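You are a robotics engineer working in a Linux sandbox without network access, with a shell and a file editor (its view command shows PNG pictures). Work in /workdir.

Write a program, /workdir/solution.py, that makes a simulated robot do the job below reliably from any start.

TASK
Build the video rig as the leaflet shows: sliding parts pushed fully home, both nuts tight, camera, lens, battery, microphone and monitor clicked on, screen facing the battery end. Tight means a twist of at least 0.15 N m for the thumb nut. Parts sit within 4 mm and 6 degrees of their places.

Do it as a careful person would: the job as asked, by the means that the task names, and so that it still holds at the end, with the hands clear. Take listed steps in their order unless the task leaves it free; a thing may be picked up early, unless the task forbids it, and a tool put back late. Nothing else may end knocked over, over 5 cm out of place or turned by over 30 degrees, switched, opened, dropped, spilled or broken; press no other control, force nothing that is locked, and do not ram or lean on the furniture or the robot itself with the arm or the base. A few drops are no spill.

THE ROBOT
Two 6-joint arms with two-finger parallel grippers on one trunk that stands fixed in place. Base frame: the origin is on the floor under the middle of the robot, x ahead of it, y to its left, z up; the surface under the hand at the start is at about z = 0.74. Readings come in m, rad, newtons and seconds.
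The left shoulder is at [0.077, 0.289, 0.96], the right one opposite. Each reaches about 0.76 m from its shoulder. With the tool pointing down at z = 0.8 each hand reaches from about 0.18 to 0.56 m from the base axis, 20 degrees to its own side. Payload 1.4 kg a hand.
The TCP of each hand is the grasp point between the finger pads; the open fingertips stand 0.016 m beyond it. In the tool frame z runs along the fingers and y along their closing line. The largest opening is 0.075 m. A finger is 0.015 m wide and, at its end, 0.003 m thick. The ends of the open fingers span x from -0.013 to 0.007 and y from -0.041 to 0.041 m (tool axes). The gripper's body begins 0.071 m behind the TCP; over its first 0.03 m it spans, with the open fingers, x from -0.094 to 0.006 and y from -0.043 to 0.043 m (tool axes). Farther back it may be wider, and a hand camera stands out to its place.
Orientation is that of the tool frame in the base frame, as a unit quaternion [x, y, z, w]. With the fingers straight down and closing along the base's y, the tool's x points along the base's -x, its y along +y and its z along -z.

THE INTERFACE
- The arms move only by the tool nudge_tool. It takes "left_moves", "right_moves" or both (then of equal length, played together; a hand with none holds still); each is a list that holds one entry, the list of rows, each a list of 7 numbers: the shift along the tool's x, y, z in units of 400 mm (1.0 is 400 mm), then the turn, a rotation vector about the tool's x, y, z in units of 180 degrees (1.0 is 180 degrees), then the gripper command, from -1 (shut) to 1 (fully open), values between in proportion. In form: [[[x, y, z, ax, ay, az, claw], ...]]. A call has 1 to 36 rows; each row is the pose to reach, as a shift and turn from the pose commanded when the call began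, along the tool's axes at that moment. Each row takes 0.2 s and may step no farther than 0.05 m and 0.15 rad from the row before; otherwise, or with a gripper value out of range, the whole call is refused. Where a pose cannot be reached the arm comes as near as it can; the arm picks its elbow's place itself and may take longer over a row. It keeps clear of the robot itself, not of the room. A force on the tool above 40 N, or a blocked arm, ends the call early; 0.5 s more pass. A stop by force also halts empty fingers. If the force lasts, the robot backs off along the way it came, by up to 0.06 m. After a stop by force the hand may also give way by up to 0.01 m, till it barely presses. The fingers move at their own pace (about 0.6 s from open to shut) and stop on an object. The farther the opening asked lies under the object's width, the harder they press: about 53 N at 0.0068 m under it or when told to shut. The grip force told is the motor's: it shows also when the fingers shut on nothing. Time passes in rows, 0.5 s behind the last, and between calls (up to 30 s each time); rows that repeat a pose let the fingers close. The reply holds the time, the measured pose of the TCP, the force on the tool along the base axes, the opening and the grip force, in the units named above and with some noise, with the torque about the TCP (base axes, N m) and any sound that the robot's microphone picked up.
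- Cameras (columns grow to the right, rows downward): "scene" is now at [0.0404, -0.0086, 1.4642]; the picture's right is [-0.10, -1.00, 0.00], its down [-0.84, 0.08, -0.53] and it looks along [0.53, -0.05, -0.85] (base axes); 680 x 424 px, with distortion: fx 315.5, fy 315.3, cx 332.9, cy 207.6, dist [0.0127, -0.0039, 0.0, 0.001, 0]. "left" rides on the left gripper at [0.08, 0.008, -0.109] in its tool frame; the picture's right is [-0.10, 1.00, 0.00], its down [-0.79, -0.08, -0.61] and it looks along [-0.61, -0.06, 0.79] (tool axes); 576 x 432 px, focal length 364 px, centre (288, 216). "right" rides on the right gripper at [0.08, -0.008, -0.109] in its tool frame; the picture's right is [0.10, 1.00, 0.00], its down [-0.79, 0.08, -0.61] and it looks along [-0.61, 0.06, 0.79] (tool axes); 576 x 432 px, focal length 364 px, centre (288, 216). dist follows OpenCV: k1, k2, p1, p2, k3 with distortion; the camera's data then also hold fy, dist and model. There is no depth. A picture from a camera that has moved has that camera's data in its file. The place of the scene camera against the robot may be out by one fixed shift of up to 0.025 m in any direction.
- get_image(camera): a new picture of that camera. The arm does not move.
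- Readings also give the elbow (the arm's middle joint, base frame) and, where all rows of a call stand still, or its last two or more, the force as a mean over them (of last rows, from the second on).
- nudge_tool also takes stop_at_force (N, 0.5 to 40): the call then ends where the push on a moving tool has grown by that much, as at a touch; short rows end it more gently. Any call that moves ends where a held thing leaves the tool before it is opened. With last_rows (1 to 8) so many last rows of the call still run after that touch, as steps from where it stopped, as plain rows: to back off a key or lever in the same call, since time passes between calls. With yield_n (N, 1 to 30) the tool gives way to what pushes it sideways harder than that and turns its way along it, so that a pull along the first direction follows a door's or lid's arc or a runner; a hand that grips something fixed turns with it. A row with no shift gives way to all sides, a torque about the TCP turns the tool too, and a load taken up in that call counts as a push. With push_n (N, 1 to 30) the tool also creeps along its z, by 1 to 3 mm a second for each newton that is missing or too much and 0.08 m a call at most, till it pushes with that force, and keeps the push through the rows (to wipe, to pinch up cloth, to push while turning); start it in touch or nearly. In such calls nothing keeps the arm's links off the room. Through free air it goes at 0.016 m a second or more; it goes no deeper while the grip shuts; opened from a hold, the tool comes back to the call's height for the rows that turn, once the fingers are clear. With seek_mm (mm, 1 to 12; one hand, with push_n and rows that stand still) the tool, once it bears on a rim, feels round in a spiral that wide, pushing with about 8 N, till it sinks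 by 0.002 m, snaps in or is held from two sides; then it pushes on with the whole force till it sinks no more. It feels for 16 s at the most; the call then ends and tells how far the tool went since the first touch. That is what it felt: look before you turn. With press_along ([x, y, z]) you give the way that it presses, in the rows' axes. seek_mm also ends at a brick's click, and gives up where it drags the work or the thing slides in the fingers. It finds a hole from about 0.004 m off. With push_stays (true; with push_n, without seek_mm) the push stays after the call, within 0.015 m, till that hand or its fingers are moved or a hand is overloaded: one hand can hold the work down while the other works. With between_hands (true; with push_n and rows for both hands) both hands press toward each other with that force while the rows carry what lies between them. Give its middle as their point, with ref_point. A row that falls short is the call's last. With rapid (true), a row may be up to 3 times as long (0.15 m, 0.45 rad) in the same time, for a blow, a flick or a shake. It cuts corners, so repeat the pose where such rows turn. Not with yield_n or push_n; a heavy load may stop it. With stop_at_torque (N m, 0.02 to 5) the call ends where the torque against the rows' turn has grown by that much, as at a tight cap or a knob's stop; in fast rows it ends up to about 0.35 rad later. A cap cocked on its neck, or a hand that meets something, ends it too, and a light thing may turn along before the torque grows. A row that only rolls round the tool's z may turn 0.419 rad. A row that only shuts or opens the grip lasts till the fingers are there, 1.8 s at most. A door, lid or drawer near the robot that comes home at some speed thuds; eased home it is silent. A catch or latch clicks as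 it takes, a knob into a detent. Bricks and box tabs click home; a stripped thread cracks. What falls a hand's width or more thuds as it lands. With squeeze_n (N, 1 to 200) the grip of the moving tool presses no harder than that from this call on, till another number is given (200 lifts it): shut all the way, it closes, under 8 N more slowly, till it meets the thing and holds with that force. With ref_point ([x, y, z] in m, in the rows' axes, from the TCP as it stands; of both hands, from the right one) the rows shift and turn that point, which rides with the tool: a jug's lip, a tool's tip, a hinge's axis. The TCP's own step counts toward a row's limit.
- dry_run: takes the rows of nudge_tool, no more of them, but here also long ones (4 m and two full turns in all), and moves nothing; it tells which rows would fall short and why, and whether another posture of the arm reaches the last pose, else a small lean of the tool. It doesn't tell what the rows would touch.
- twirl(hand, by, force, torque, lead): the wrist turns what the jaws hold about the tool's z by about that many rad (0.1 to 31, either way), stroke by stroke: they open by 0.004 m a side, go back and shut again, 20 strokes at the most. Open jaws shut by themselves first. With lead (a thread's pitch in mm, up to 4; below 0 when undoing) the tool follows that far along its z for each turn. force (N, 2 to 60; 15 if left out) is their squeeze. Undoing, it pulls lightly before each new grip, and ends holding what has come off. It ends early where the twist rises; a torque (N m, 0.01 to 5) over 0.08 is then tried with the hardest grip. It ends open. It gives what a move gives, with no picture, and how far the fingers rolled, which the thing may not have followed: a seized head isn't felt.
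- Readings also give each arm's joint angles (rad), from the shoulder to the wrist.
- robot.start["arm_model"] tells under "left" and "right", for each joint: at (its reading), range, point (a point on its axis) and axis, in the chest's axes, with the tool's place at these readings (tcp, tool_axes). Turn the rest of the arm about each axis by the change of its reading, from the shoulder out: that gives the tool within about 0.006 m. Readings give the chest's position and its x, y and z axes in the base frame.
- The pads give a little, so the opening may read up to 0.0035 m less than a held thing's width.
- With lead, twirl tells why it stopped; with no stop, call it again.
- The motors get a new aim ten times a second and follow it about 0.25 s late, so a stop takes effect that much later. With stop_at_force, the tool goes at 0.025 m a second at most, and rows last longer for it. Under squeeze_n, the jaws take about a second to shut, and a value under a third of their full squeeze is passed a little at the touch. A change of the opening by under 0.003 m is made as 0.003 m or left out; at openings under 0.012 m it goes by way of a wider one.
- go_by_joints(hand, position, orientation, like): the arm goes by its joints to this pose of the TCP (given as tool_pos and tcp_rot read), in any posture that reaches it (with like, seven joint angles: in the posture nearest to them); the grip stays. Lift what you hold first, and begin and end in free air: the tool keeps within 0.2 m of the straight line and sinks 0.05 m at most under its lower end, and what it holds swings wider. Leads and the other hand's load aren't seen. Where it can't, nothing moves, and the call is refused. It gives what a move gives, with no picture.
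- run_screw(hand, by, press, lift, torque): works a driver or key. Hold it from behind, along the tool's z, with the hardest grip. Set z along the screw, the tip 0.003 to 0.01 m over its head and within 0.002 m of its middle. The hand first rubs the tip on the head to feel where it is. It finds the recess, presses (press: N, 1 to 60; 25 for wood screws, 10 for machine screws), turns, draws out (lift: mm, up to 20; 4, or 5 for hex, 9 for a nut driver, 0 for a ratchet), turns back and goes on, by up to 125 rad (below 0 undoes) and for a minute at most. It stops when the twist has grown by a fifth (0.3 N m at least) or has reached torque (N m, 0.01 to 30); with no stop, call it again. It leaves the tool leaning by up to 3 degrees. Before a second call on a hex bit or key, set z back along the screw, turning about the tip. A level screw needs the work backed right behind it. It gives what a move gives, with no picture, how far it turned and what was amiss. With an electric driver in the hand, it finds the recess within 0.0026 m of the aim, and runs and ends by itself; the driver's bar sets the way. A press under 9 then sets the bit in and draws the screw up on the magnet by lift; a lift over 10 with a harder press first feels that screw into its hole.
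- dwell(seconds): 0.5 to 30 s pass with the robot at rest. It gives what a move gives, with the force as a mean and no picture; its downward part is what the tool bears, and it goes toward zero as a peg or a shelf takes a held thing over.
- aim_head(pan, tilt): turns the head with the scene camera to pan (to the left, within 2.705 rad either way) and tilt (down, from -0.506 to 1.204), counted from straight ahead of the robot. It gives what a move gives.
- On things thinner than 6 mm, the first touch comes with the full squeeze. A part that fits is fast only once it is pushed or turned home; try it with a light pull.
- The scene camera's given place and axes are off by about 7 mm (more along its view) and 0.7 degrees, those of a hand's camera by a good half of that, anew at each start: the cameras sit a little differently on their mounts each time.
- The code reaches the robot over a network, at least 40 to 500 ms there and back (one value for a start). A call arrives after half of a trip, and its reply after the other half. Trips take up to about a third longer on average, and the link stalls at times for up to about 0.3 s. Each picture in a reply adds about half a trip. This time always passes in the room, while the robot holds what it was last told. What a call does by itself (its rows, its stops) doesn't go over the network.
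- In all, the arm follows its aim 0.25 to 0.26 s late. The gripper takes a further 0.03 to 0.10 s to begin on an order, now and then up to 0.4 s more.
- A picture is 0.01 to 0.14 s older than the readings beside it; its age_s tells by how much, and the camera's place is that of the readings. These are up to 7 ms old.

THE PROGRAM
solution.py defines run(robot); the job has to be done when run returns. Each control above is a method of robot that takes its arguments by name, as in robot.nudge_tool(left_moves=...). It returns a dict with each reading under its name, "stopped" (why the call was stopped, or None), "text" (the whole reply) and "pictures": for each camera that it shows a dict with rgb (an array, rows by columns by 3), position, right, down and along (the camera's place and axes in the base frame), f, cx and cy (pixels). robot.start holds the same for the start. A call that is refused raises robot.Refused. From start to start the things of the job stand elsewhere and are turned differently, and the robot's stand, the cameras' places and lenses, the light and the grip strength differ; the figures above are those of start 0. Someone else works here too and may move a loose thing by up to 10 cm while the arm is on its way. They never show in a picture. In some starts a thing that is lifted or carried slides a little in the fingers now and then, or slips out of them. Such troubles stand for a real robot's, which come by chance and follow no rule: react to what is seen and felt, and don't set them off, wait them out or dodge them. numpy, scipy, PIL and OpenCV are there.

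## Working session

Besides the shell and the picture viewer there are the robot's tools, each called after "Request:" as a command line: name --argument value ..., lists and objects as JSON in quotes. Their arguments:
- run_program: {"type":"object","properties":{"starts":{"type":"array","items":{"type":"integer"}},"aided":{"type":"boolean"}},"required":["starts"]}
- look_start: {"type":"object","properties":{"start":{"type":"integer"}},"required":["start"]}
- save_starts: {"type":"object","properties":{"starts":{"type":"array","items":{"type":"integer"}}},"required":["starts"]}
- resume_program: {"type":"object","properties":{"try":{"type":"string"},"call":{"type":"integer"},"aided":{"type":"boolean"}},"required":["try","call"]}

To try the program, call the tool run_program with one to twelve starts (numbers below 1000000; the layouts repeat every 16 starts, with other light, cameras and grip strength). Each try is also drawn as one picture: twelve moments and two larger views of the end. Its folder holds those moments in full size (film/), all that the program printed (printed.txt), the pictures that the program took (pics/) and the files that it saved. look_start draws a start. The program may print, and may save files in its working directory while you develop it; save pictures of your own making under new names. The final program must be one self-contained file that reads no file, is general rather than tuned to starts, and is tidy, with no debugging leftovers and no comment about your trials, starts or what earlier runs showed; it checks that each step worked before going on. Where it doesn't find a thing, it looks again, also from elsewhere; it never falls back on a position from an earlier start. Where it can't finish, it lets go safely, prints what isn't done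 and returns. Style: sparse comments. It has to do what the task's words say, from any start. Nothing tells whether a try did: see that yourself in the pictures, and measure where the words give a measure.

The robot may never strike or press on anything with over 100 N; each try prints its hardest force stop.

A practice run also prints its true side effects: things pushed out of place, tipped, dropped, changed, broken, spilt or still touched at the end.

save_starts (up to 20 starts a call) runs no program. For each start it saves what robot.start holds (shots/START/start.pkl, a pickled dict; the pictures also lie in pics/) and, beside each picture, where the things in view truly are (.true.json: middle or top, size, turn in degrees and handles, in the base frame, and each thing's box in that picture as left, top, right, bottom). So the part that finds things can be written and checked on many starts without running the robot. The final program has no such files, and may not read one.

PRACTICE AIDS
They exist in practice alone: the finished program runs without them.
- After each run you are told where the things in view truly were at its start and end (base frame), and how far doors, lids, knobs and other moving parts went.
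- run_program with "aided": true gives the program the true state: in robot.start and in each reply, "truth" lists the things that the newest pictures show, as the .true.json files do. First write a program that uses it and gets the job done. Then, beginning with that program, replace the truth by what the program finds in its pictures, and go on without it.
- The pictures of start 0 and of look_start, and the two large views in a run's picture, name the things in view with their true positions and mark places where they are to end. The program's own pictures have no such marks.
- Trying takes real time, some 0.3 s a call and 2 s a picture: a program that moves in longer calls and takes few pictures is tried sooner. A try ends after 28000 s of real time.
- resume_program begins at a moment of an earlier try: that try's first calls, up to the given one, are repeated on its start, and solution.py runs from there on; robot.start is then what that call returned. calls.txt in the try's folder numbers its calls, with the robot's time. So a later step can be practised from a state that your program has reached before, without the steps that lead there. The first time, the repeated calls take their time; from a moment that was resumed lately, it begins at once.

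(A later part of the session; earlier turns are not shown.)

```bash
cd /workdir/dev && cat kin.py shapes.py models.py
```

```text
import numpy as np
from scipy.spatial.transform import Rotation as Rot

PI = np.pi
X, Y, Z = np.eye(3)


def rx(a):
    c, s = np.cos(a), np.sin(a)
    return np.array([[1, 0, 0], [0, c, -s], [0, s, c]])


def ry(a):
    c, s = np.cos(a), np.sin(a)
    return np.array([[c, 0, s], [0, 1, 0], [-s, 0, c]])


def rz(a):
    c, s = np.cos(a), np.sin(a)
    return np.array([[c, -s, 0], [s, c, 0], [0, 0, 1]])


def rexp(v):
    a = np.sqrt(v[0] ** 2 + v[1] ** 2 + v[2] ** 2)
    if a < 1e-12:
        return np.eye(3)
    K = np.array([[0, -v[2], v[1]], [v[2], 0, -v[0]], [-v[1], v[0], 0]]) / a
    return np.eye(3) + np.sin(a) * K + (1 - np.cos(a)) * K @ K


def rlog(R):
    v = np.array([R[2, 1] - R[1, 2], R[0, 2] - R[2, 0], R[1, 0] - R[0, 1]]) / 2
    s, c = np.linalg.norm(v), (np.trace(R) - 1) / 2
    if c < -0.9:
        return Rot.from_matrix(R).as_rotvec()
    return v if s < 1e-9 else v / s * np.arctan2(s, c)


def pose(R=None, p=None):
    M = np.eye(4)
    if R is not None:
        M[:3, :3] = R
    if p is not None:
        M[:3, 3] = p
    return M


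def shift(x=0., y=0., z=0.):
    return pose(None, (x, y, z))


def inv(M):
    return pose(M[:3, :3].T, -M[:3, :3].T @ M[:3, 3])


def apply(M, pts):
    return np.asarray(pts) @ M[:3, :3].T + M[:3, 3]


def unit(v):
    v = np.asarray(v, float)
    return v / np.linalg.norm(v)


def wrap(a):
    return (a + PI) % (2 * PI) - PI


DOWN = np.diag([-1., 1, -1])
SIDE = {'left': 1, 'right': -1}
UPPER, FORE, FORE_BEND, WRIST = 0.264, 0.25224, 0.24017, 0.0741
HAND = np.array([0.044, 0, 0.1662])
Q_MIN = np.array([-2.58, -1.535, 0.035, -1.535, 0.035, -2.059])
Q_MAX = np.array([3.01, 2.059, 3.054, 1.535, 3.106, 2.059])


def root(side):
    return np.array([0.06, 0.3 * SIDE[side], 0.96])


def chain(side, q):
    s = SIDE[side]
    R1 = rz(-s * q[0])
    p2 = root(side) + 0.02 * R1[:, 0]
    p3 = p2 + R1 @ ry(q[1])[:, 2] * UPPER
    p4 = p3 + R1 @ ry(q[1] + q[2] - FORE_BEND)[:, 2] * FORE
    R4 = R1 @ ry(q[1] + q[2] + q[3])
    p5 = p4 + R4[:, 2] * WRIST
    R6 = R4 @ rx(-s * (q[4] - PI / 2)) @ rz(-s * q[5])
    points = np.array([root(side), p2, p3, p4, p5, p5])
    axes = np.array([-s * Z, R1[:, 1], R1[:, 1], R1[:, 1], -s * R4[:, 0], -s * R6[:, 2]])
    return pose(R6, p5 + R6 @ HAND), points, axes


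def fk(side, q):
    return chain(side, q)[0]


def jacobian(side, q, point=None):
    M, points, axes = chain(side, q)
    return np.hstack([np.cross(axes, (M[:3, 3] if point is None else point) - points), axes]).T


def ik_all(side, M):
    """Joint angles for a stack of tool poses; NaN where the wrist is out of reach."""
    s, R = SIDE[side], M[..., :3, :3]
    w = M[..., :3, 3] - R @ HAND - root(side)
    az = np.arctan2(w[..., 1], w[..., 0])
    c, n = np.cos(az)[..., None], np.sin(az)[..., None]
    out, across, up = c * R[..., 0, :] + n * R[..., 1, :], c * R[..., 1, :] - n * R[..., 0, :], R[..., 2, :]
    pitch = np.arctan2(out[..., 2], up[..., 2]) % (2 * PI)
    first = np.cos(pitch)[..., None] * out - np.sin(pitch)[..., None] * up
    yaw, roll = -np.arcsin(np.clip(across[..., 2], -1, 1)), np.arctan2(-first[..., 1], first[..., 0])
    r = np.hypot(w[..., 0], w[..., 1]) - 0.02 - WRIST * np.sin(pitch)
    h = w[..., 2] - WRIST * np.cos(pitch)
    c = (r * r + h * h - UPPER ** 2 - FORE ** 2) / (2 * UPPER * FORE)
    bend = np.arccos(np.where(np.abs(c) < 1, c, np.nan))
    q2 = np.arctan2(r, h) - np.arctan2(FORE * np.sin(bend), UPPER + FORE * c)
    q3 = bend + FORE_BEND
    return np.stack([-s * az, q2, q3, wrap(pitch - q2 - q3), PI / 2 - s * yaw, -s * roll], -1)


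def slack(q):
    """How far the joints are from their limits and the elbow from being straight."""
    room = np.minimum(np.minimum(q - Q_MIN, Q_MAX - q).min(-1), (q[..., 2] - FORE_BEND - 0.2) / 2)
    return np.nan_to_num(room, nan=-1.0)


def ik(side, M, margin=0.0):
    q = ik_all(side, M)
    return q if slack(q) > margin else None


def between(A, B, t):
    return pose(A[:3, :3] @ rexp(t * rlog(A[:3, :3].T @ B[:3, :3])), A[:3, 3] + t * (B[:3, 3] - A[:3, 3]))


def gap(A, B):
    return np.linalg.norm(A[:3, 3] - B[:3, 3]), np.linalg.norm(rlog(A[:3, :3].T @ B[:3, :3]))


def line(A, B, step=0.01, turn=0.06):
    d, a = gap(A, B)
    n = int(max(d / step, a / turn)) + 1
    return [between(A, B, (i + 1) / n) for i in range(n)]
import numpy as np
from kin import *

CLASSES = ('table', 'dark', 'light', 'red', 'orange', 'yellow', 'wood', 'blue', 'screen', 'other', 'unseen')
# Each paint's colour when lit from above, and the classes that its pixels may fall in.
COLOURS = {
    'table': ((150, 185, 150), 'table'), 'black': ((66, 68, 66), 'dark'), 'dark': ((95, 98, 95), 'dark'),
    'grey': ((115, 118, 115), 'dark'), 'hole': ((25, 27, 25), 'dark'), 'glass': ((55, 80, 80), 'dark'),
    'steel': ((170, 178, 172), 'dark light'), 'white': ((245, 250, 246), 'light'),
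    'brass': ((215, 195, 75), 'yellow wood orange'), 'yellow': ((250, 238, 78), 'yellow'),
    'red': ((225, 68, 50), 'red'), 'dark red': ((100, 20, 14), 'red orange dark'),
    'orange': ((255, 162, 88), 'orange'), 'blue': ((85, 135, 205), 'blue'), 'wood': ((212, 188, 128), 'wood'),
    'screen': ((145, 192, 215), 'screen light'), 'tint': ((80, 95, 75), 'dark wood other'),
    'open': ((200, 240, 200), ' '.join(CLASSES))}
PAINT = list(COLOURS)
RGB = np.array([COLOURS[c][0] for c in PAINT], float)
AGREES = np.array([[k in COLOURS[c][1].split() for k in CLASSES] for c in PAINT], np.float32)
AGREES[:, -1] = 0.6


def box(x, y, z, colour, round=0.0):
    return dict(span=np.array([x, y, z], float).T / 1000, axis=-1, colour=colour, round=round / 1000, flat=0)


def cyl(axis, along, centre, dia, colour, round=0.0):
    spans = [(c - dia / 2, c + dia / 2) for c in centre]
    spans.insert(axis, along)
    return dict(box(*spans, colour, round), axis=axis)


def decal(axis, level, facing, centre, size, colour):
    along = sorted((level, level + 0.1 * facing))
    if np.isscalar(size):
        return dict(cyl(axis, along, centre, size, colour), flat=facing * (axis + 1))
    spans = [(c - s / 2, c + s / 2) for c, s in zip(centre, size)]
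    spans.insert(axis, along)
    return dict(box(*spans, colour), flat=facing * (axis + 1))


def pm(a):
    return -a, a


def rod_holes(x, facing, z, colour='hole'):
    return [decal(0, x, facing, (y, z), 15.5, colour) for y in (-30, 30)]


def at(solids, x=0, y=0, z=0):
    return [dict(s, span=s['span'] + np.array([x, y, z]) / 1000) for s in solids]
from shapes import *

SHAPES = {
    'base': [box(pm(82.5), pm(65), (0, 13.5), 'dark', 3), box((-77.5, 63.5), pm(43), (13.5, 46), 'black'),
             cyl(2, (46, 53.5), (-57.5, 0), 5.8, 'steel', 0.8), cyl(2, (46, 53.5), (-7.5, 0), 5.8, 'steel', 0.8),
             box((37.7, 48.3), pm(14.3), (46, 58), 'brass', 1.5), *rod_holes(-77.5, -1, 31.1)],
    'rod': [cyl(0, pm(100), (0, 0), 15, 'steel', 1)],
    'focus': [box(pm(12.4), pm(43), (-13, 13.4), 'red'), box(pm(12.2), (-56.4, -43.7), (-2, 42), 'red'),
              cyl(1, (-59.6, -56.4), (0, 22.2), 46, 'white'), cyl(1, (-72, -59.6), (0, 22.2), 35, 'black', 1.5),
              cyl(0, pm(4), (-37.3, 44.3), 24.5, 'black'),
              *rod_holes(-12.4, -1, 0, 'dark red'), *rod_holes(12.4, 1, 0, 'dark red')],
    'matte': [box(pm(16), pm(43), (-13, 16.5), 'black'), box((-24, 4), pm(52), (16.5, 96), 'dark'),
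              box((4, 16), pm(48), (16.5, 96), 'dark'), decal(2, 96, 1, (8.6, 0), (9, 82.5), 'hole'),
              decal(0, 16, 1, (0, 55), 38.5, 'open'), decal(0, -24, -1, (0, 56.2), (99, 75), 'black'),
              *rod_holes(-16, -1, 0), *rod_holes(16, 1, 0)],
    'filter': [box(pm(3.5), pm(40), (0, 79), 'blue'), box(pm(3.6), pm(16), (79, 101), 'blue', 1.2),
               decal(0, 3.5, 1, (0, 39.5), (64, 62), 'tint'), decal(0, -3.5, -1, (0, 39.5), (64, 62), 'tint')],
    'plate': [box((-48, 86), pm(22), (0, 8.7), 'white'), box((-86, -48), pm(22), (0, 8.7), 'yellow'),
              box((-78, -58), pm(4.1), (8.7, 17.5), 'yellow', 1), box((62, 74), pm(6), (8.7, 17.5), 'black', 1),
              decal(2, 8.7, 1, (-25, 0), 7.3, 'hole'), decal(2, 8.7, 1, (25, 0), 7.3, 'hole')],
    'camera': [box(pm(45), pm(29), (0, 9.6), 'black'), box(pm(45), pm(29), (9.6, 70), 'grey', 3),
               cyl(2, (70, 87.5), (-25, 0), 5.7, 'steel', 0.5), cyl(2, (70, 87.5), (25, 0), 5.7, 'steel', 0.5),
               decal(0, -45, -1, (0, 40), 50, 'white'), decal(0, -45.1, -1, (0, 40), 22.5, 'grey'),
               decal(2, 0, -1, (-25, 0), 6.6, 'hole'), decal(2, 0, -1, (25, 0), 6.6, 'hole')],
    'lens': [cyl(0, (-73, -68), (0, 0), 47.5, 'black'), cyl(0, (-68, -64.5), (0, 0), 48, 'white'),
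             cyl(0, (-64.5, 0), (0, 0), 48.4, 'black', 3), cyl(0, (0, 10), (0, 0), 21.5, 'steel', 1),
             decal(0, -73, -1, (0, 0), 40, 'glass')],
    'battery': [box(pm(16), pm(28), (0, 60), 'orange', 2.5), decal(1, 28, 1, (0, 41.4), (19.5, 23.3), 'black'),
                decal(1, -28, -1, (0, 41.4), (19.5, 23.3), 'black'), decal(2, 0, -1, (0, 0), (11, 29), 'dark red')],
    'nut': [cyl(2, (5, 16), (0, 0), 22, 'red'), cyl(2, (0, 5), (0, 0), 14, 'dark red'),
            decal(2, 16, 1, (0, 0), 6.1, 'hole')],
    'mic': [box(pm(15), pm(15), (0, 14), 'dark', 1.5), box(pm(8), pm(5.5), (14, 28), 'dark'),
            cyl(0, (-3.2, 42.3), (0, 36.3), 19.8, 'steel'), cyl(0, (-60.7, -3.2), (0, 36.3), 28.8, 'yellow', 3),
            decal(2, 0, -1, (0, 0), (20.7, 8.7), 'hole')],
    'monitor': [box(pm(15), pm(15), (0, 14), 'dark', 1.5), box(pm(8), pm(42), (14, 68), 'dark', 1.5),
                decal(0, 8, 1, (0, 41), (76, 46), 'screen'), decal(2, 0, -1, (0, 0), (12.6, 12.6), 'hole')],
    'rod rest': [box(pm(60), pm(45), (0, 11.6), 'wood')],
    'lens rest': [box(pm(30), pm(30), (0, 4), 'wood'), box(pm(30), (17, 23), (4, 13), 'wood'),
                  box(pm(30), (-23, -17), (4, 13), 'wood')],
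    'filter rest': [box(pm(25), pm(35), (0, 4.3), 'wood'), box((4.3, 14), pm(35), (4.3, 29.7), 'wood'),
                    box((-14, -4.3), pm(35), (4.3, 29.7), 'wood')],
}
# What lies on each rest to begin with, and where on it, in mm.
CRADLED = {'rod rest': [('rod', (0, 25, 19.1)), ('rod', (0, -25, 19.1))], 'lens rest': [('lens', (35.5, 0, 30))],
           'filter rest': [('filter', (0, 0, 4.4))]}
for rest, parts in CRADLED.items():
    SHAPES['full ' + rest] = sum((at(SHAPES[name], *place) for name, place in parts), SHAPES[rest])
```

```bash
cd /workdir/dev && cat vision.py hand.py
```

```text
import functools
import numpy as np
import cv2
from kin import *
from shapes import *
from models import *

TABLE = 0.74


class Model:
    """Axis-aligned boxes and cylinders, with points sampled along their edges."""

    def __init__(self, solids, spacing=0.0015):
        self.solids = solids
        self.lo, self.hi = (np.array([s['span'][k] for s in solids]) for k in (0, 1))
        self.axis = np.array([s['axis'] for s in solids])
        self.paint = np.array([PAINT.index(s['colour']) for s in solids])
        self.round = np.array([s['round'] for s in solids])
        self.flat = np.array([s['flat'] for s in solids])
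        self.centre = (self.lo.min(0) + self.hi.max(0)) / 2
        self.size = self.hi.max(0) - self.lo.min(0)
        self.radius = np.linalg.norm(self.size) / 2
        edges = [e + (k,) for k, s in enumerate(solids) for e in self._edges(s, spacing)]
        self.p, self.t, self.n1, self.n2 = (
            np.vstack([np.broadcast_to(e[i], e[0].shape) for e in edges]) for i in range(4))
        self.solid = np.concatenate([np.full(len(e[0]), e[4]) for e in edges])
        self.group = np.concatenate([np.full(len(e[0]), g) for g, e in enumerate(edges)])
        self.spacing = spacing
        self.skin = np.vstack([self._skin(s) for s in solids if not s['flat']])

    @staticmethod
    def _skin(s):
        h = np.diff(s['span'], axis=0)[0] / 2
        u = np.stack(np.meshgrid(*[np.linspace(-1, 1, int(k / 0.006) + 3) for k in h]), -1).reshape(-1, 3)
        u = u[np.abs(u).max(1) > 0.999]
        if s['axis'] >= 0:
            ring = np.arange(3) != s['axis']
            u[:, ring] /= np.maximum(np.linalg.norm(u[:, ring], axis=1, keepdims=True), 1)
        return s['span'].mean(0) + u * h

    def distance(self, p):
        k = self.flat == 0
        c, half, axis = p[:, None] - (self.lo + self.hi)[k] / 2, (self.hi - self.lo)[k] / 2, self.axis[k]
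        d = np.abs(c) - half
        for i in np.flatnonzero(axis >= 0):
            d[:, i, axis[i] - 1] = np.hypot(c[:, i, axis[i] - 1], c[:, i, axis[i] - 2]) - half[i, axis[i] - 1]
            d[:, i, axis[i] - 2] = -1
        return (np.sqrt(np.sum(np.maximum(d, 0) ** 2, 2)) + np.minimum(d.max(2), 0)).min(1)

    @staticmethod
    def _edges(s, spacing):
        c, h, E = s['span'].mean(0), np.diff(s['span'], axis=0)[0] / 2, np.eye(3)
        face = np.sign(s['flat']) * E[abs(s['flat']) - 1]
        out = []
        if s['axis'] < 0:
            for a in range(3):
                n = max(int(2 * (h[a] - s['round']) / spacing) - 1, 1)
                along = ((np.arange(n) + 1) / (n + 1) * 2 - 1)[:, None] * (h[a] - s['round']) * E[a]
                for n1 in (E[a - 1], -E[a - 1]):
                    for n2 in (E[a - 2], -E[a - 2]):
                        if not s['flat']:
                            out.append((c + h * (n1 + n2) + along, E[a], n1, n2))
                        elif (n1 + n2) @ face > 0.5:
                            out.append((c + h * (n1 + n2) + along, E[a], face, face))
        else:
            a = s['axis']
            n = max(int(2 * PI * h[a - 1] / spacing / 4), 3)
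            for end in [face] if s['flat'] else [E[a], -E[a]]:
                for quarter in range(4):
                    phi = (quarter + (np.arange(n) + 0.5) / n)[:, None] * PI / 2
                    out_n = np.cos(phi) * E[a - 2] + np.sin(phi) * E[a - 1]
                    out.append((c + h * (end + out_n), np.cross(E[a], out_n), end, end if s['flat'] else out_n))
        return out

    def outline(self, eye):
        """Edge points that face the eye: sharp places, rounded places, tangents, solids, groups, softness."""
        v = eye - self.p
        f1, f2 = np.sum(v * self.n1, 1), np.sum(v * self.n2, 1)
        n = np.where(((f1 > 0) & (f2 > 0))[:, None], self.n1 + self.n2,
                     np.abs(f2)[:, None] * self.n1 + np.abs(f1)[:, None] * self.n2)
        n /= np.linalg.norm(n, axis=1, keepdims=True) + 1e-12
        r = self.round[self.solid]
        keep = (f1 > 0) | (f2 > 0)
        parts = [[a[keep] for a in (self.p, self.p + r[:, None] * (n - self.n1 - self.n2), self.t, self.solid,
                                    self.group, r * ((f1 > 0) & (f2 > 0)))]]
        for k in np.flatnonzero((self.axis >= 0) & (self.flat == 0)):
            a, c, h = self.axis[k], (self.lo[k] + self.hi[k]) / 2, (self.hi[k] - self.lo[k]) / 2
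            e = np.eye(3)[a]
            d = (eye - c) * (1 - e)
            cos = h[a - 1] / max(np.linalg.norm(d), 1e-9)
            if cos < 0.95:
                m = max(int(2 * (h[a] - self.round[k]) / self.spacing) - 1, 1)
                along = ((np.arange(m) + 1) / (m + 1) * 2 - 1)[:, None] * (h[a] - self.round[k]) * e
                for sign in (1, -1):
                    p = c + along + h[a - 1] * (cos * unit(d) + sign * np.sqrt(1 - cos ** 2) * np.cross(e, unit(d)))
                    parts.append([p, p, np.tile(e, (m, 1)), np.full(m, k),
                                  np.full(m, self.group[-1] + 2 * k + 1 + (sign > 0)), np.zeros(m)])
        return [np.concatenate(a) for a in zip(*parts)]

    def cast(self, o, D):
        """First hit of rays from o: distance, solid and surface normal."""
        Dn = np.where(np.abs(D) < 1e-9, 1e-9, D)
        t1, t2 = (self.lo - o)[None] / Dn[:, None], (self.hi - o)[None] / Dn[:, None]
        near, far = np.minimum(t1, t2), np.maximum(t1, t2)
        for k in np.flatnonzero(self.axis >= 0):
            i, j = self.axis[k] - 1, self.axis[k] - 2
            c = o - (self.lo[k] + self.hi[k]) / 2
            a, b = Dn[:, i] ** 2 + Dn[:, j] ** 2, Dn[:, i] * c[i] + Dn[:, j] * c[j]
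            disc = b * b - a * (c[i] ** 2 + c[j] ** 2 - (self.hi[k, i] - self.lo[k, i]) ** 2 / 4)
            root = np.sqrt(np.maximum(disc, 0))
            near[:, k, i] = near[:, k, j] = np.where(disc > 0, (-b - root) / a, np.inf)
            far[:, k, i] = far[:, k, j] = (root - b) / a
        enter = np.maximum(np.maximum(near[..., 0], near[..., 1]), near[..., 2])
        leave = np.minimum(np.minimum(far[..., 0], far[..., 1]), far[..., 2])
        enter[(enter > leave) | (enter < 0)] = np.inf
        k, rows = enter.argmin(1), np.arange(len(D))
        t, face = enter[rows, k], near[rows, k].argmax(1)
        face = np.where(self.flat[k] != 0, np.abs(self.flat[k]) - 1, face)
        normal = -np.eye(3)[face] * np.sign(Dn)
        curved = (self.axis[k] >= 0) & (face != self.axis[k]) & np.isfinite(t)
        kc = k[curved]
        radial = (o + D[curved] * t[curved, None] - (self.lo[kc] + self.hi[kc]) / 2) * (1 - np.eye(3)[self.axis[kc]])
        normal[curved] = radial / np.linalg.norm(radial, axis=1, keepdims=True)
        return t, k, normal


MODELS = {name: Model(solids) for name, solids in SHAPES.items()}


class View:
    """One picture of a hand camera. Poses are those of models in the camera's frame."""

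    def __init__(self, picture, blocked=None):
        self.rgb = np.ascontiguousarray(picture['rgb']).astype(np.float32)
        self.f, self.c = picture['f'], np.array([picture['cx'] - 0.5, picture['cy'] - 0.5])
        self.h, self.w = self.rgb.shape[:2]
        self.blocked = np.full((self.h, self.w), np.inf, np.float32) if blocked is None else blocked
        self.up = np.array([picture[k][2] for k in ('right', 'down', 'along')])
        self.soft = cv2.GaussianBlur(self.rgb, (0, 0), 0.7)
        px = cv2.resize(self.soft, None, fx=0.25, fy=0.25, interpolation=cv2.INTER_AREA).reshape(-1, 3)
        rg, bg = px[:, 0] / (px[:, 1] + 1), px[:, 2] / (px[:, 1] + 1)
        green = px[(rg > 0.55) & (rg < 0.97) & (bg > 0.55) & (bg < 0.97) & (rg + bg < 1.76) & (px[:, 1] > 90)]
        self.gain = np.median(green, 0) / RGB[0] if len(green) > 150 else np.ones(3)

    def project(self, p):
        return p[..., :2] / p[..., 2:] * self.f + self.c

    def directions(self, P, tangent):
        """Pixels of these edge points, their tangents and normals in the picture, and their foreshortening."""
        uv = self.project(P)
        T = self.project(P + 1e-3 * tangent) - uv
        length = np.linalg.norm(T, axis=1) + 1e-9
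        T /= length[:, None]
        return uv, T, T[:, ::-1] * [1, -1], length * P[:, 2] / self.f * 1e3

    def rays(self, uv):
        return np.column_stack([(uv - self.c) / self.f, np.ones(len(uv))])

    def sample(self, image, uv):
        uv = uv.astype(np.float32)
        if uv.ndim == 2:
            return self.sample(image, uv[:, None])[:, 0]
        return cv2.remap(image, uv[..., 0], uv[..., 1], cv2.INTER_LINEAR, borderMode=cv2.BORDER_REPLICATE)

    def inside(self, uv, margin=2):
        return np.all((uv > margin) & (uv < np.array([self.w, self.h]) - 1 - margin), axis=-1)

    def block_depth(self, uv):
        ij = np.clip(np.rint(uv).astype(int), 0, [self.w - 1, self.h - 1])
        return self.blocked[ij[..., 1], ij[..., 0]]

    def cast(self, uv, bodies):
        """Depth, body, solid, normal, paint and expected colour at these pixels."""
        depth, body, solid, normal, paint = cast_rays(self.rays(uv), bodies)
        normal[body < 0] = self.up
        colour = RGB[paint] * self.gain * np.clip(0.55 + 0.45 * normal @ self.up, 0.4, 1)[:, None]
        return depth, body, solid, normal, paint, colour

    def classes(self):
        c = np.log(self.soft / self.gain + 8)
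        light, r, b = c[..., 1], c[..., 0] - c[..., 1], c[..., 2] - c[..., 1]
        neutral = (np.abs(r + 0.1) < 0.26) & (np.abs(b + 0.12) < 0.2)
        rules = {'unseen': self.blocked < 1, 'red': r > 0.72, 'orange': (r > 0.23) & (b < -0.25),
                 'yellow': (b < -0.65) & (light > 4.6), 'blue': b > 0.26, 'screen': (b > 0.02) & (r < -0.12),
                 'table': (np.hypot(r + 0.2, b + 0.21) < 0.09) & (light > 4.5),
                 'wood': (r > 0) & (b < -0.2) & (light > 4.2),
                 'dark': neutral & (light < 5.05), 'light': neutral}
        return np.select(list(rules.values()), [CLASSES.index(k) for k in rules], CLASSES.index('other'))

    def class_at(self, uv):
        ij = np.clip(np.rint(uv).astype(int), 0, [self.w - 1, self.h - 1])
        return np.where(self.inside(uv, -0.5), self.classes[ij[..., 1], ij[..., 0]], len(CLASSES) - 1)


def cast_rays(D, bodies):
    depth, body, solid = np.full(len(D), np.inf), np.full(len(D), -1), np.full(len(D), -1)
    normal, paint, norm2 = np.zeros((len(D), 3)), np.zeros(len(D), int), np.sum(D * D, 1)
    for b, (model, M) in enumerate(bodies):
        c = apply(M, model.centre)
        near = np.flatnonzero(c @ c - np.maximum(D @ c, 0) ** 2 / norm2 < model.radius ** 2)
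        if len(near):
            t, k, n = model.cast(-M[:3, :3].T @ M[:3, 3], D[near] @ M[:3, :3])
            hit = t < depth[near]
            i = near[hit]
            depth[i], body[i], solid[i], paint[i] = t[hit], b, k[hit], model.paint[k[hit]]
            normal[i] = n[hit] @ M[:3, :3].T
    return depth, body, solid, normal, paint


class Profiles:
    """Points of a model, with the picture's edges found along their normals."""

    def measure(self, view, M, p, t, group, reach, colour, vague, soft):
        self.view, self.reach, self.n, self.p, self.group = view, reach, len(p), p, group
        if self.n < 8:
            return
        P = apply(M, p)
        self.uv, T, self.N, _ = view.directions(P, t @ M[:3, :3].T)
        self.px_per_m = view.f / P[:, 2]
        self.blur = soft * self.px_per_m
        d = np.arange(-reach - 2, reach + 2.01, 0.5)
        line = self.uv[:, None] + d[None, :, None] * self.N[:, None]
        strip = sum(view.sample(view.soft, line + s * T[:, None]) for s in (-1.5, 0, 1.5)) / 3
        grad = strip[:, 4:] - strip[:, :-4]
        level = (strip[:, 4:] + strip[:, :-4]).mean(2) / 2
        change = colour[1] - colour[0]
        size = np.linalg.norm(change, axis=1)
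        sure = (size > 0.55 * np.linalg.norm(colour, axis=2).min(0) + 12) & ~vague
        along = np.einsum('ndc,nc->nd', grad, change / (size[:, None] + 1e-9))
        g = np.where(sure[:, None], np.maximum(along, -0.15 * along), np.linalg.norm(grad, axis=2))
        g[~view.inside(line[:, 2:-2], 1) | (view.block_depth(line[:, 2:-2]) < P[:, 2:] + 0.004)] = 0
        half = np.where(sure[:, None], np.maximum(0.13 * size[:, None], 4), 0) + 2.5 + 0.05 * level
        mid = g[:, 1:-1]
        peak = (mid > g[:, :-2]) & (mid >= g[:, 2:]) & (g[:, :-2] > 0) & (g[:, 2:] > 0)
        bend = np.minimum(g[:, :-2] - 2 * mid + g[:, 2:], -1e-6)
        place = d[3:-3] + 0.25 * np.clip((g[:, :-2] - g[:, 2:]) / bend, -1, 1)
        worth = np.where(peak, mid ** 2 / (mid ** 2 + half[:, 1:-1] ** 2), 0)
        best = np.argsort(-(worth * (1 + 0.001 * mid)), axis=1)[:, :4 + reach // 3]
        self.place, self.worth = np.take_along_axis(place, best, 1), np.take_along_axis(worth, best, 1)

    def offsets(self, M):
        """Shift of each point along its normal at pose M, and its derivative by a twist in the model's frame."""
        P = apply(M, self.p)
        v = self.view
        g = np.column_stack([self.N, -np.sum(self.N * P[:, :2], 1) / P[:, 2]]) * (v.f / P[:, 2:]) @ M[:3, :3]
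        return np.sum((v.project(P) - self.uv) * self.N, 1), np.hstack([g, np.cross(self.p, g)])

    def match(self, M, sigma):
        """Residuals, weights and derivatives for the likeliest picture edge at each point."""
        d, J = self.offsets(M)
        r = self.place - d[:, None]
        w = self.worth * np.exp(-0.5 * r ** 2 / (sigma ** 2 + (0.4 * self.blur[:, None]) ** 2))
        k, rows = w.argmax(1), np.arange(self.n)
        r, w = r[rows, k], w[rows, k]
        count = np.bincount(self.group, w)[self.group]
        bias = 0.15 ** 2 + (0.00012 * self.px_per_m) ** 2 + (0.35 * self.blur) ** 2
        return r, w / (0.3 + count * bias), J, w

    def table(self, sigma):
        grid = np.arange(-self.reach, self.reach + 0.01, 0.5)
        return (self.worth[:, None] * np.exp(-0.5 * (grid[None, :, None] - self.place[:, None]) ** 2 / sigma ** 2)).max(2)


class Edges(Profiles):
    """The edges of a model that show at pose M among the other bodies."""

    def __init__(self, view, model, M, others=(), reach=8, most=700):
        sharp, p, t, solid, group, soft = model.outline(-M[:3, :3].T @ M[:3, 3])
        P = apply(M, p)
        i = np.flatnonzero(P[:, 2] > 0.03)
        i = i[view.inside(view.project(P[i]), 3)]
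        i = i[view.block_depth(view.project(P[i])) > P[i, 2] + 0.004]
        i = thin(i, 2 * most)
        S = apply(M, sharp[i])
        at, _, N, length = view.directions(S, t[i] @ M[:3, :3].T)
        depth, body, hit, normal, paint, colour = (
            a.reshape((2, len(i)) + a.shape[1:])
            for a in view.cast(np.vstack([at - 0.6 * N, at + 0.6 * N]), [(model, M), *others]))
        own = (body == 0) & (hit == solid[i]) & (np.abs(depth - S[:, 2]) < 0.006)
        level = np.abs(np.minimum(depth[0], 9) - np.minimum(depth[1], 9)) < 0.003
        same = (paint[0] == paint[1]) & (np.sum(normal[0] * normal[1], 1) > 0.9) & level
        hidden = (depth < S[:, 2] - np.where(body > 0, 0.001, 0.006)).any(0)
        ok = thin(np.flatnonzero(own.any(0) & ~hidden & ~same & (length > 0.25)), most)
        i, self.solid = i[ok], solid[i[ok]]
        vague = np.isin(paint[:, ok], [PAINT.index('steel'), PAINT.index('open')]).any(0)
        self.measure(view, M, p[i], t[i], group[i], reach, colour[:, ok], vague, soft[i])


def thin(items, most):
    return items if len(items) <= most else items[np.linspace(0, len(items) - 1, most).astype(int)]


def moved(M, twist):
    return M @ pose(rexp(twist[3:]), twist[:3])


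def twist_between(A, B):
    D = inv(A) @ B
    return np.r_[D[:3, 3], rlog(D[:3, :3])]


def adjoint(M):
    """Takes twists from M's own frame to the frame it is given in."""
    R, A = M[:3, :3], np.zeros((6, 6))
    A[:3, :3] = A[3:, 3:] = R
    A[:3, 3:] = np.cross(M[:3, 3], R.T).T
    return A


def spread(shift, turn):
    return np.diag(np.r_[np.ones(3) * shift, np.ones(3) * turn] ** 2)


RNG = np.random.default_rng(0)


def search(view, model, M, cov, others):
    """Annealed random search over poses near M for the best edge match."""
    probe = Edges(view, model, M, others, 2, 100)
    if probe.n < 8:
        return M
    J = probe.offsets(M)[1]
    reach = int(np.clip(2.5 * np.sqrt(np.einsum('ni,ij,nj->n', J, cov, J).mean()) + 3, 5, 36))
    e = Edges(view, model, M, others, reach, 260)
    if e.n < 8:
        return M
    J = e.offsets(M)[1]
    L = np.linalg.cholesky(cov + 1e-14 * np.eye(6))
    A = (J @ L).astype(np.float32)
    val, vec = np.linalg.eigh(A.T @ A / e.n)
    A, L, gain = A @ vec, L @ vec, np.sqrt(np.maximum(val, 1e-6))
    z = RNG.normal(size=(1500, 6)) * np.minimum(1, gain / 3)
    z[0] = 0
    base = np.arange(e.n) * (4 * reach + 1)
    for sigma in (max(reach / 7, 2), 2.5, 1.8, 1.3, 1.0):
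        table = e.table(sigma)
        table -= 0.5 * table.mean(1, keepdims=True)
        table[:, [0, -1]] = 0
        table = table.ravel()
        for _ in range(2):
            idx = np.clip((z.astype(np.float32) @ A.T * 2 + 2 * reach + 0.5).astype(np.int32), 0, 4 * reach)
            score = table[idx + base].mean(1) - 0.004 * np.sum(z * z, 1)
            top = z[np.argsort(-score)[:40]]
            z = np.vstack([top, top[RNG.integers(0, 40, 500) // RNG.integers(1, 4, 500)]
                           + RNG.normal(size=(500, 6)) * np.minimum(0.5, 0.5 * sigma / gain)])
    return moved(M, L @ z[0])


class Fit:
    """The pose of a model in a view, from a guess M with covariance cov (twists in the model's frame)."""

    def __init__(self, view, model, M, cov, others=(), wide=True):
        guess, prior = M, np.linalg.inv(cov + 1e-14 * np.eye(6))
        self.info, self.score, self.n = np.zeros((6, 6)), 0.0, 0
        if wide:
            M = search(view, model, M, cov, others)
        for sigmas in ((2.5, 2, 1.5, 1.2), (1.2, 1, 0.8, 0.8)):
            e = Edges(view, model, M, others, 5)
            if e.n < 8:
                break
            for sigma in sigmas:
                r, w, J, good = e.match(M, sigma)
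                self.info = J.T @ (w[:, None] * J)
                M = moved(M, np.linalg.solve(self.info + prior, J.T @ (w * r) - prior @ twist_between(guess, M)))
            self.score, self.n, self.edges = good.mean(), e.n, e
            self.pull = J.T @ (w * e.match(M, 0.8)[0])
        self.M, self.cov = M, np.linalg.inv(self.info + prior)
import numpy as np
import cv2
from scipy.spatial import ConvexHull
from vision import *

# Outline of the left hand's shut fingers in mm: x, y, z and the way each corner moves as they open.
CORNERS = np.array([
    (7.58, 2.27, 8.28, 1), (7.67, 6.39, -15.29, 1), (7.84, 22.05, -53.17, 1), (-1.53, -0.13, 16.55, 1),
    (-16.22, -0.26, 1.15, 1), (-42.79, 1.46, -28.58, 1), (7.53, -2.14, 8.26, -1), (7.68, -6.22, -15.25, -1),
    (8.29, -22.96, -56.73, -1), (-1.54, 0.07, 16.56, -1), (-16.21, 0.11, 1.15, -1), (-48.52, -2.1, -34.7, -1),
    (8.1, -30, -65.93, 1), (8.26, -2, -65.95, 1), (8.92, -3.98, -64.58, -1), (8.91, -20.98, -64.65, -1)])
LINES = np.array([(1, 0), (2, 1), (6, 7), (7, 8), (14, 15), (3, 4), (4, 5), (10, 9), (11, 10), (12, 13)])
FINGER_TIP = [(7.7, 0, 12), (7.7, 2, 12), (-1.5, 0, 16.5), (-1.5, 2, 16.5),
              (7.7, 0, -15.3), (7.7, 6.4, -15.3), (-31, 0.5, -15.3), (-31, 6, -15.3)]
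FINGER_ROOT = FINGER_TIP[4:] + [(8.3, 23, -55), (8.5, 23.5, -66), (8.5, 2, -66), (-60, 23, -55), (-80, 2, -66),
                                (-80, 23, -66)]


def corners(x, y, z):
    return [(a, b, c) for a in x for b in y for c in z]


def hand_blocks(side, width):
    """Convex pieces of the hand that its own camera sees, in the tool frame."""
    half = width * 500
    pieces = [(np.array(p) + (0, half, 0)) * (1, s, 1) for p in (FINGER_TIP, FINGER_ROOT) for s in (1, -1)]
    pieces += [corners((-20, 8.5), (half - 35, half + 24), (-80, -65.5)), corners((-90, 0), pm(48), (-100, -76))]
    return [np.array(p) * (1, SIDE[side], 1) / 1000 for p in pieces]


def hand_depth(picture, side, width, mount):
    """Depth of the hand's own parts at each pixel."""
    h, w = picture['rgb'].shape[:2]
    f, c = picture['f'], np.array([picture['cx'] - 0.5, picture['cy'] - 0.5])
    depth = np.full((h, w), np.inf, np.float32)
    for piece in hand_blocks(side, width):
        P = apply(inv(mount), piece)
        mask = np.zeros((h, w), np.uint8)
        cv2.fillConvexPoly(mask, cv2.convexHull(np.rint(P[:, :2] / P[:, 2:] * f + c).astype(np.int32)), 1)
        v, u = np.nonzero(mask)
        planes = np.unique(ConvexHull(P).equations.round(7), axis=0)
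        planes = planes[planes[:, 3] > 0]
        slope = np.column_stack([(u - c[0]) / f, (v - c[1]) / f, np.ones(len(u))]) @ planes[:, :3].T
        t = np.minimum((planes[:, 3] / np.maximum(-slope, 1e-3)).max(1), P[:, 2].max())
        depth[v, u] = np.minimum(depth[v, u], t)
    return cv2.erode(np.minimum(depth, 9), np.ones((7, 7), np.uint8))


def finger_edges(view, side, width, M, reach):
    Q = (CORNERS[:, :3] / 1000 + np.outer(CORNERS[:, 3] * width / 2, Y)) * (1, SIDE[side], 1)
    group = np.repeat(np.arange(10 if width > 0.03 else 5), 22)
    a, b = Q[LINES[group, 0]], Q[LINES[group, 1]]
    p = a + (b - a) * np.resize(np.linspace(0.08, 0.92, 22), len(group))[:, None]
    t = (b - a) / np.linalg.norm(b - a, axis=1, keepdims=True) * SIDE[side]
    colour = np.array([np.tile(c, (len(p), 1)) for c in (RGB[0] * view.gain, (60., 60, 60))])
    e = Profiles()
    e.measure(view, M, p, t, group, reach, colour, group % 5 == 4, np.zeros(len(p)))
    return e


def find_mount(side, shots, nominal):
    """The camera's true pose in the tool frame, from pictures of the fingers at known openings."""
    M = guess = inv(nominal)
    for step in (0.0007, 0.00025):
        grid = np.stack(np.meshgrid(*[np.arange(-20, 21) * step] * 3), -1).reshape(-1, 3).astype(np.float32)
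        score = 0
        for view, width in shots:
            e = finger_edges(view, side, width, M, 44)
            idx = np.clip((grid @ e.offsets(M)[1][:, :3].T.astype(np.float32) * 2 + 88.5).astype(np.int16), 0, 176)
            score = score + e.table(2.5)[np.arange(e.n), idx].sum(1)
        M = moved(M, np.r_[grid[score.argmax()], 0, 0, 0])
    prior = adjoint(M).T @ np.linalg.inv(spread(0.005, 0.003)) @ adjoint(M)
    for sigma in (3, 2, 1.5, 1, 1, 1):
        H, b = prior.copy(), -prior @ twist_between(guess, M)
        for view, width in shots:
            r, w, J, _ = finger_edges(view, side, width, M, 8).match(M, sigma)
            H, b = H + J.T @ (w[:, None] * J), b + J.T @ (w * r)
        M = moved(M, np.linalg.solve(H, b))
    return inv(M)
```

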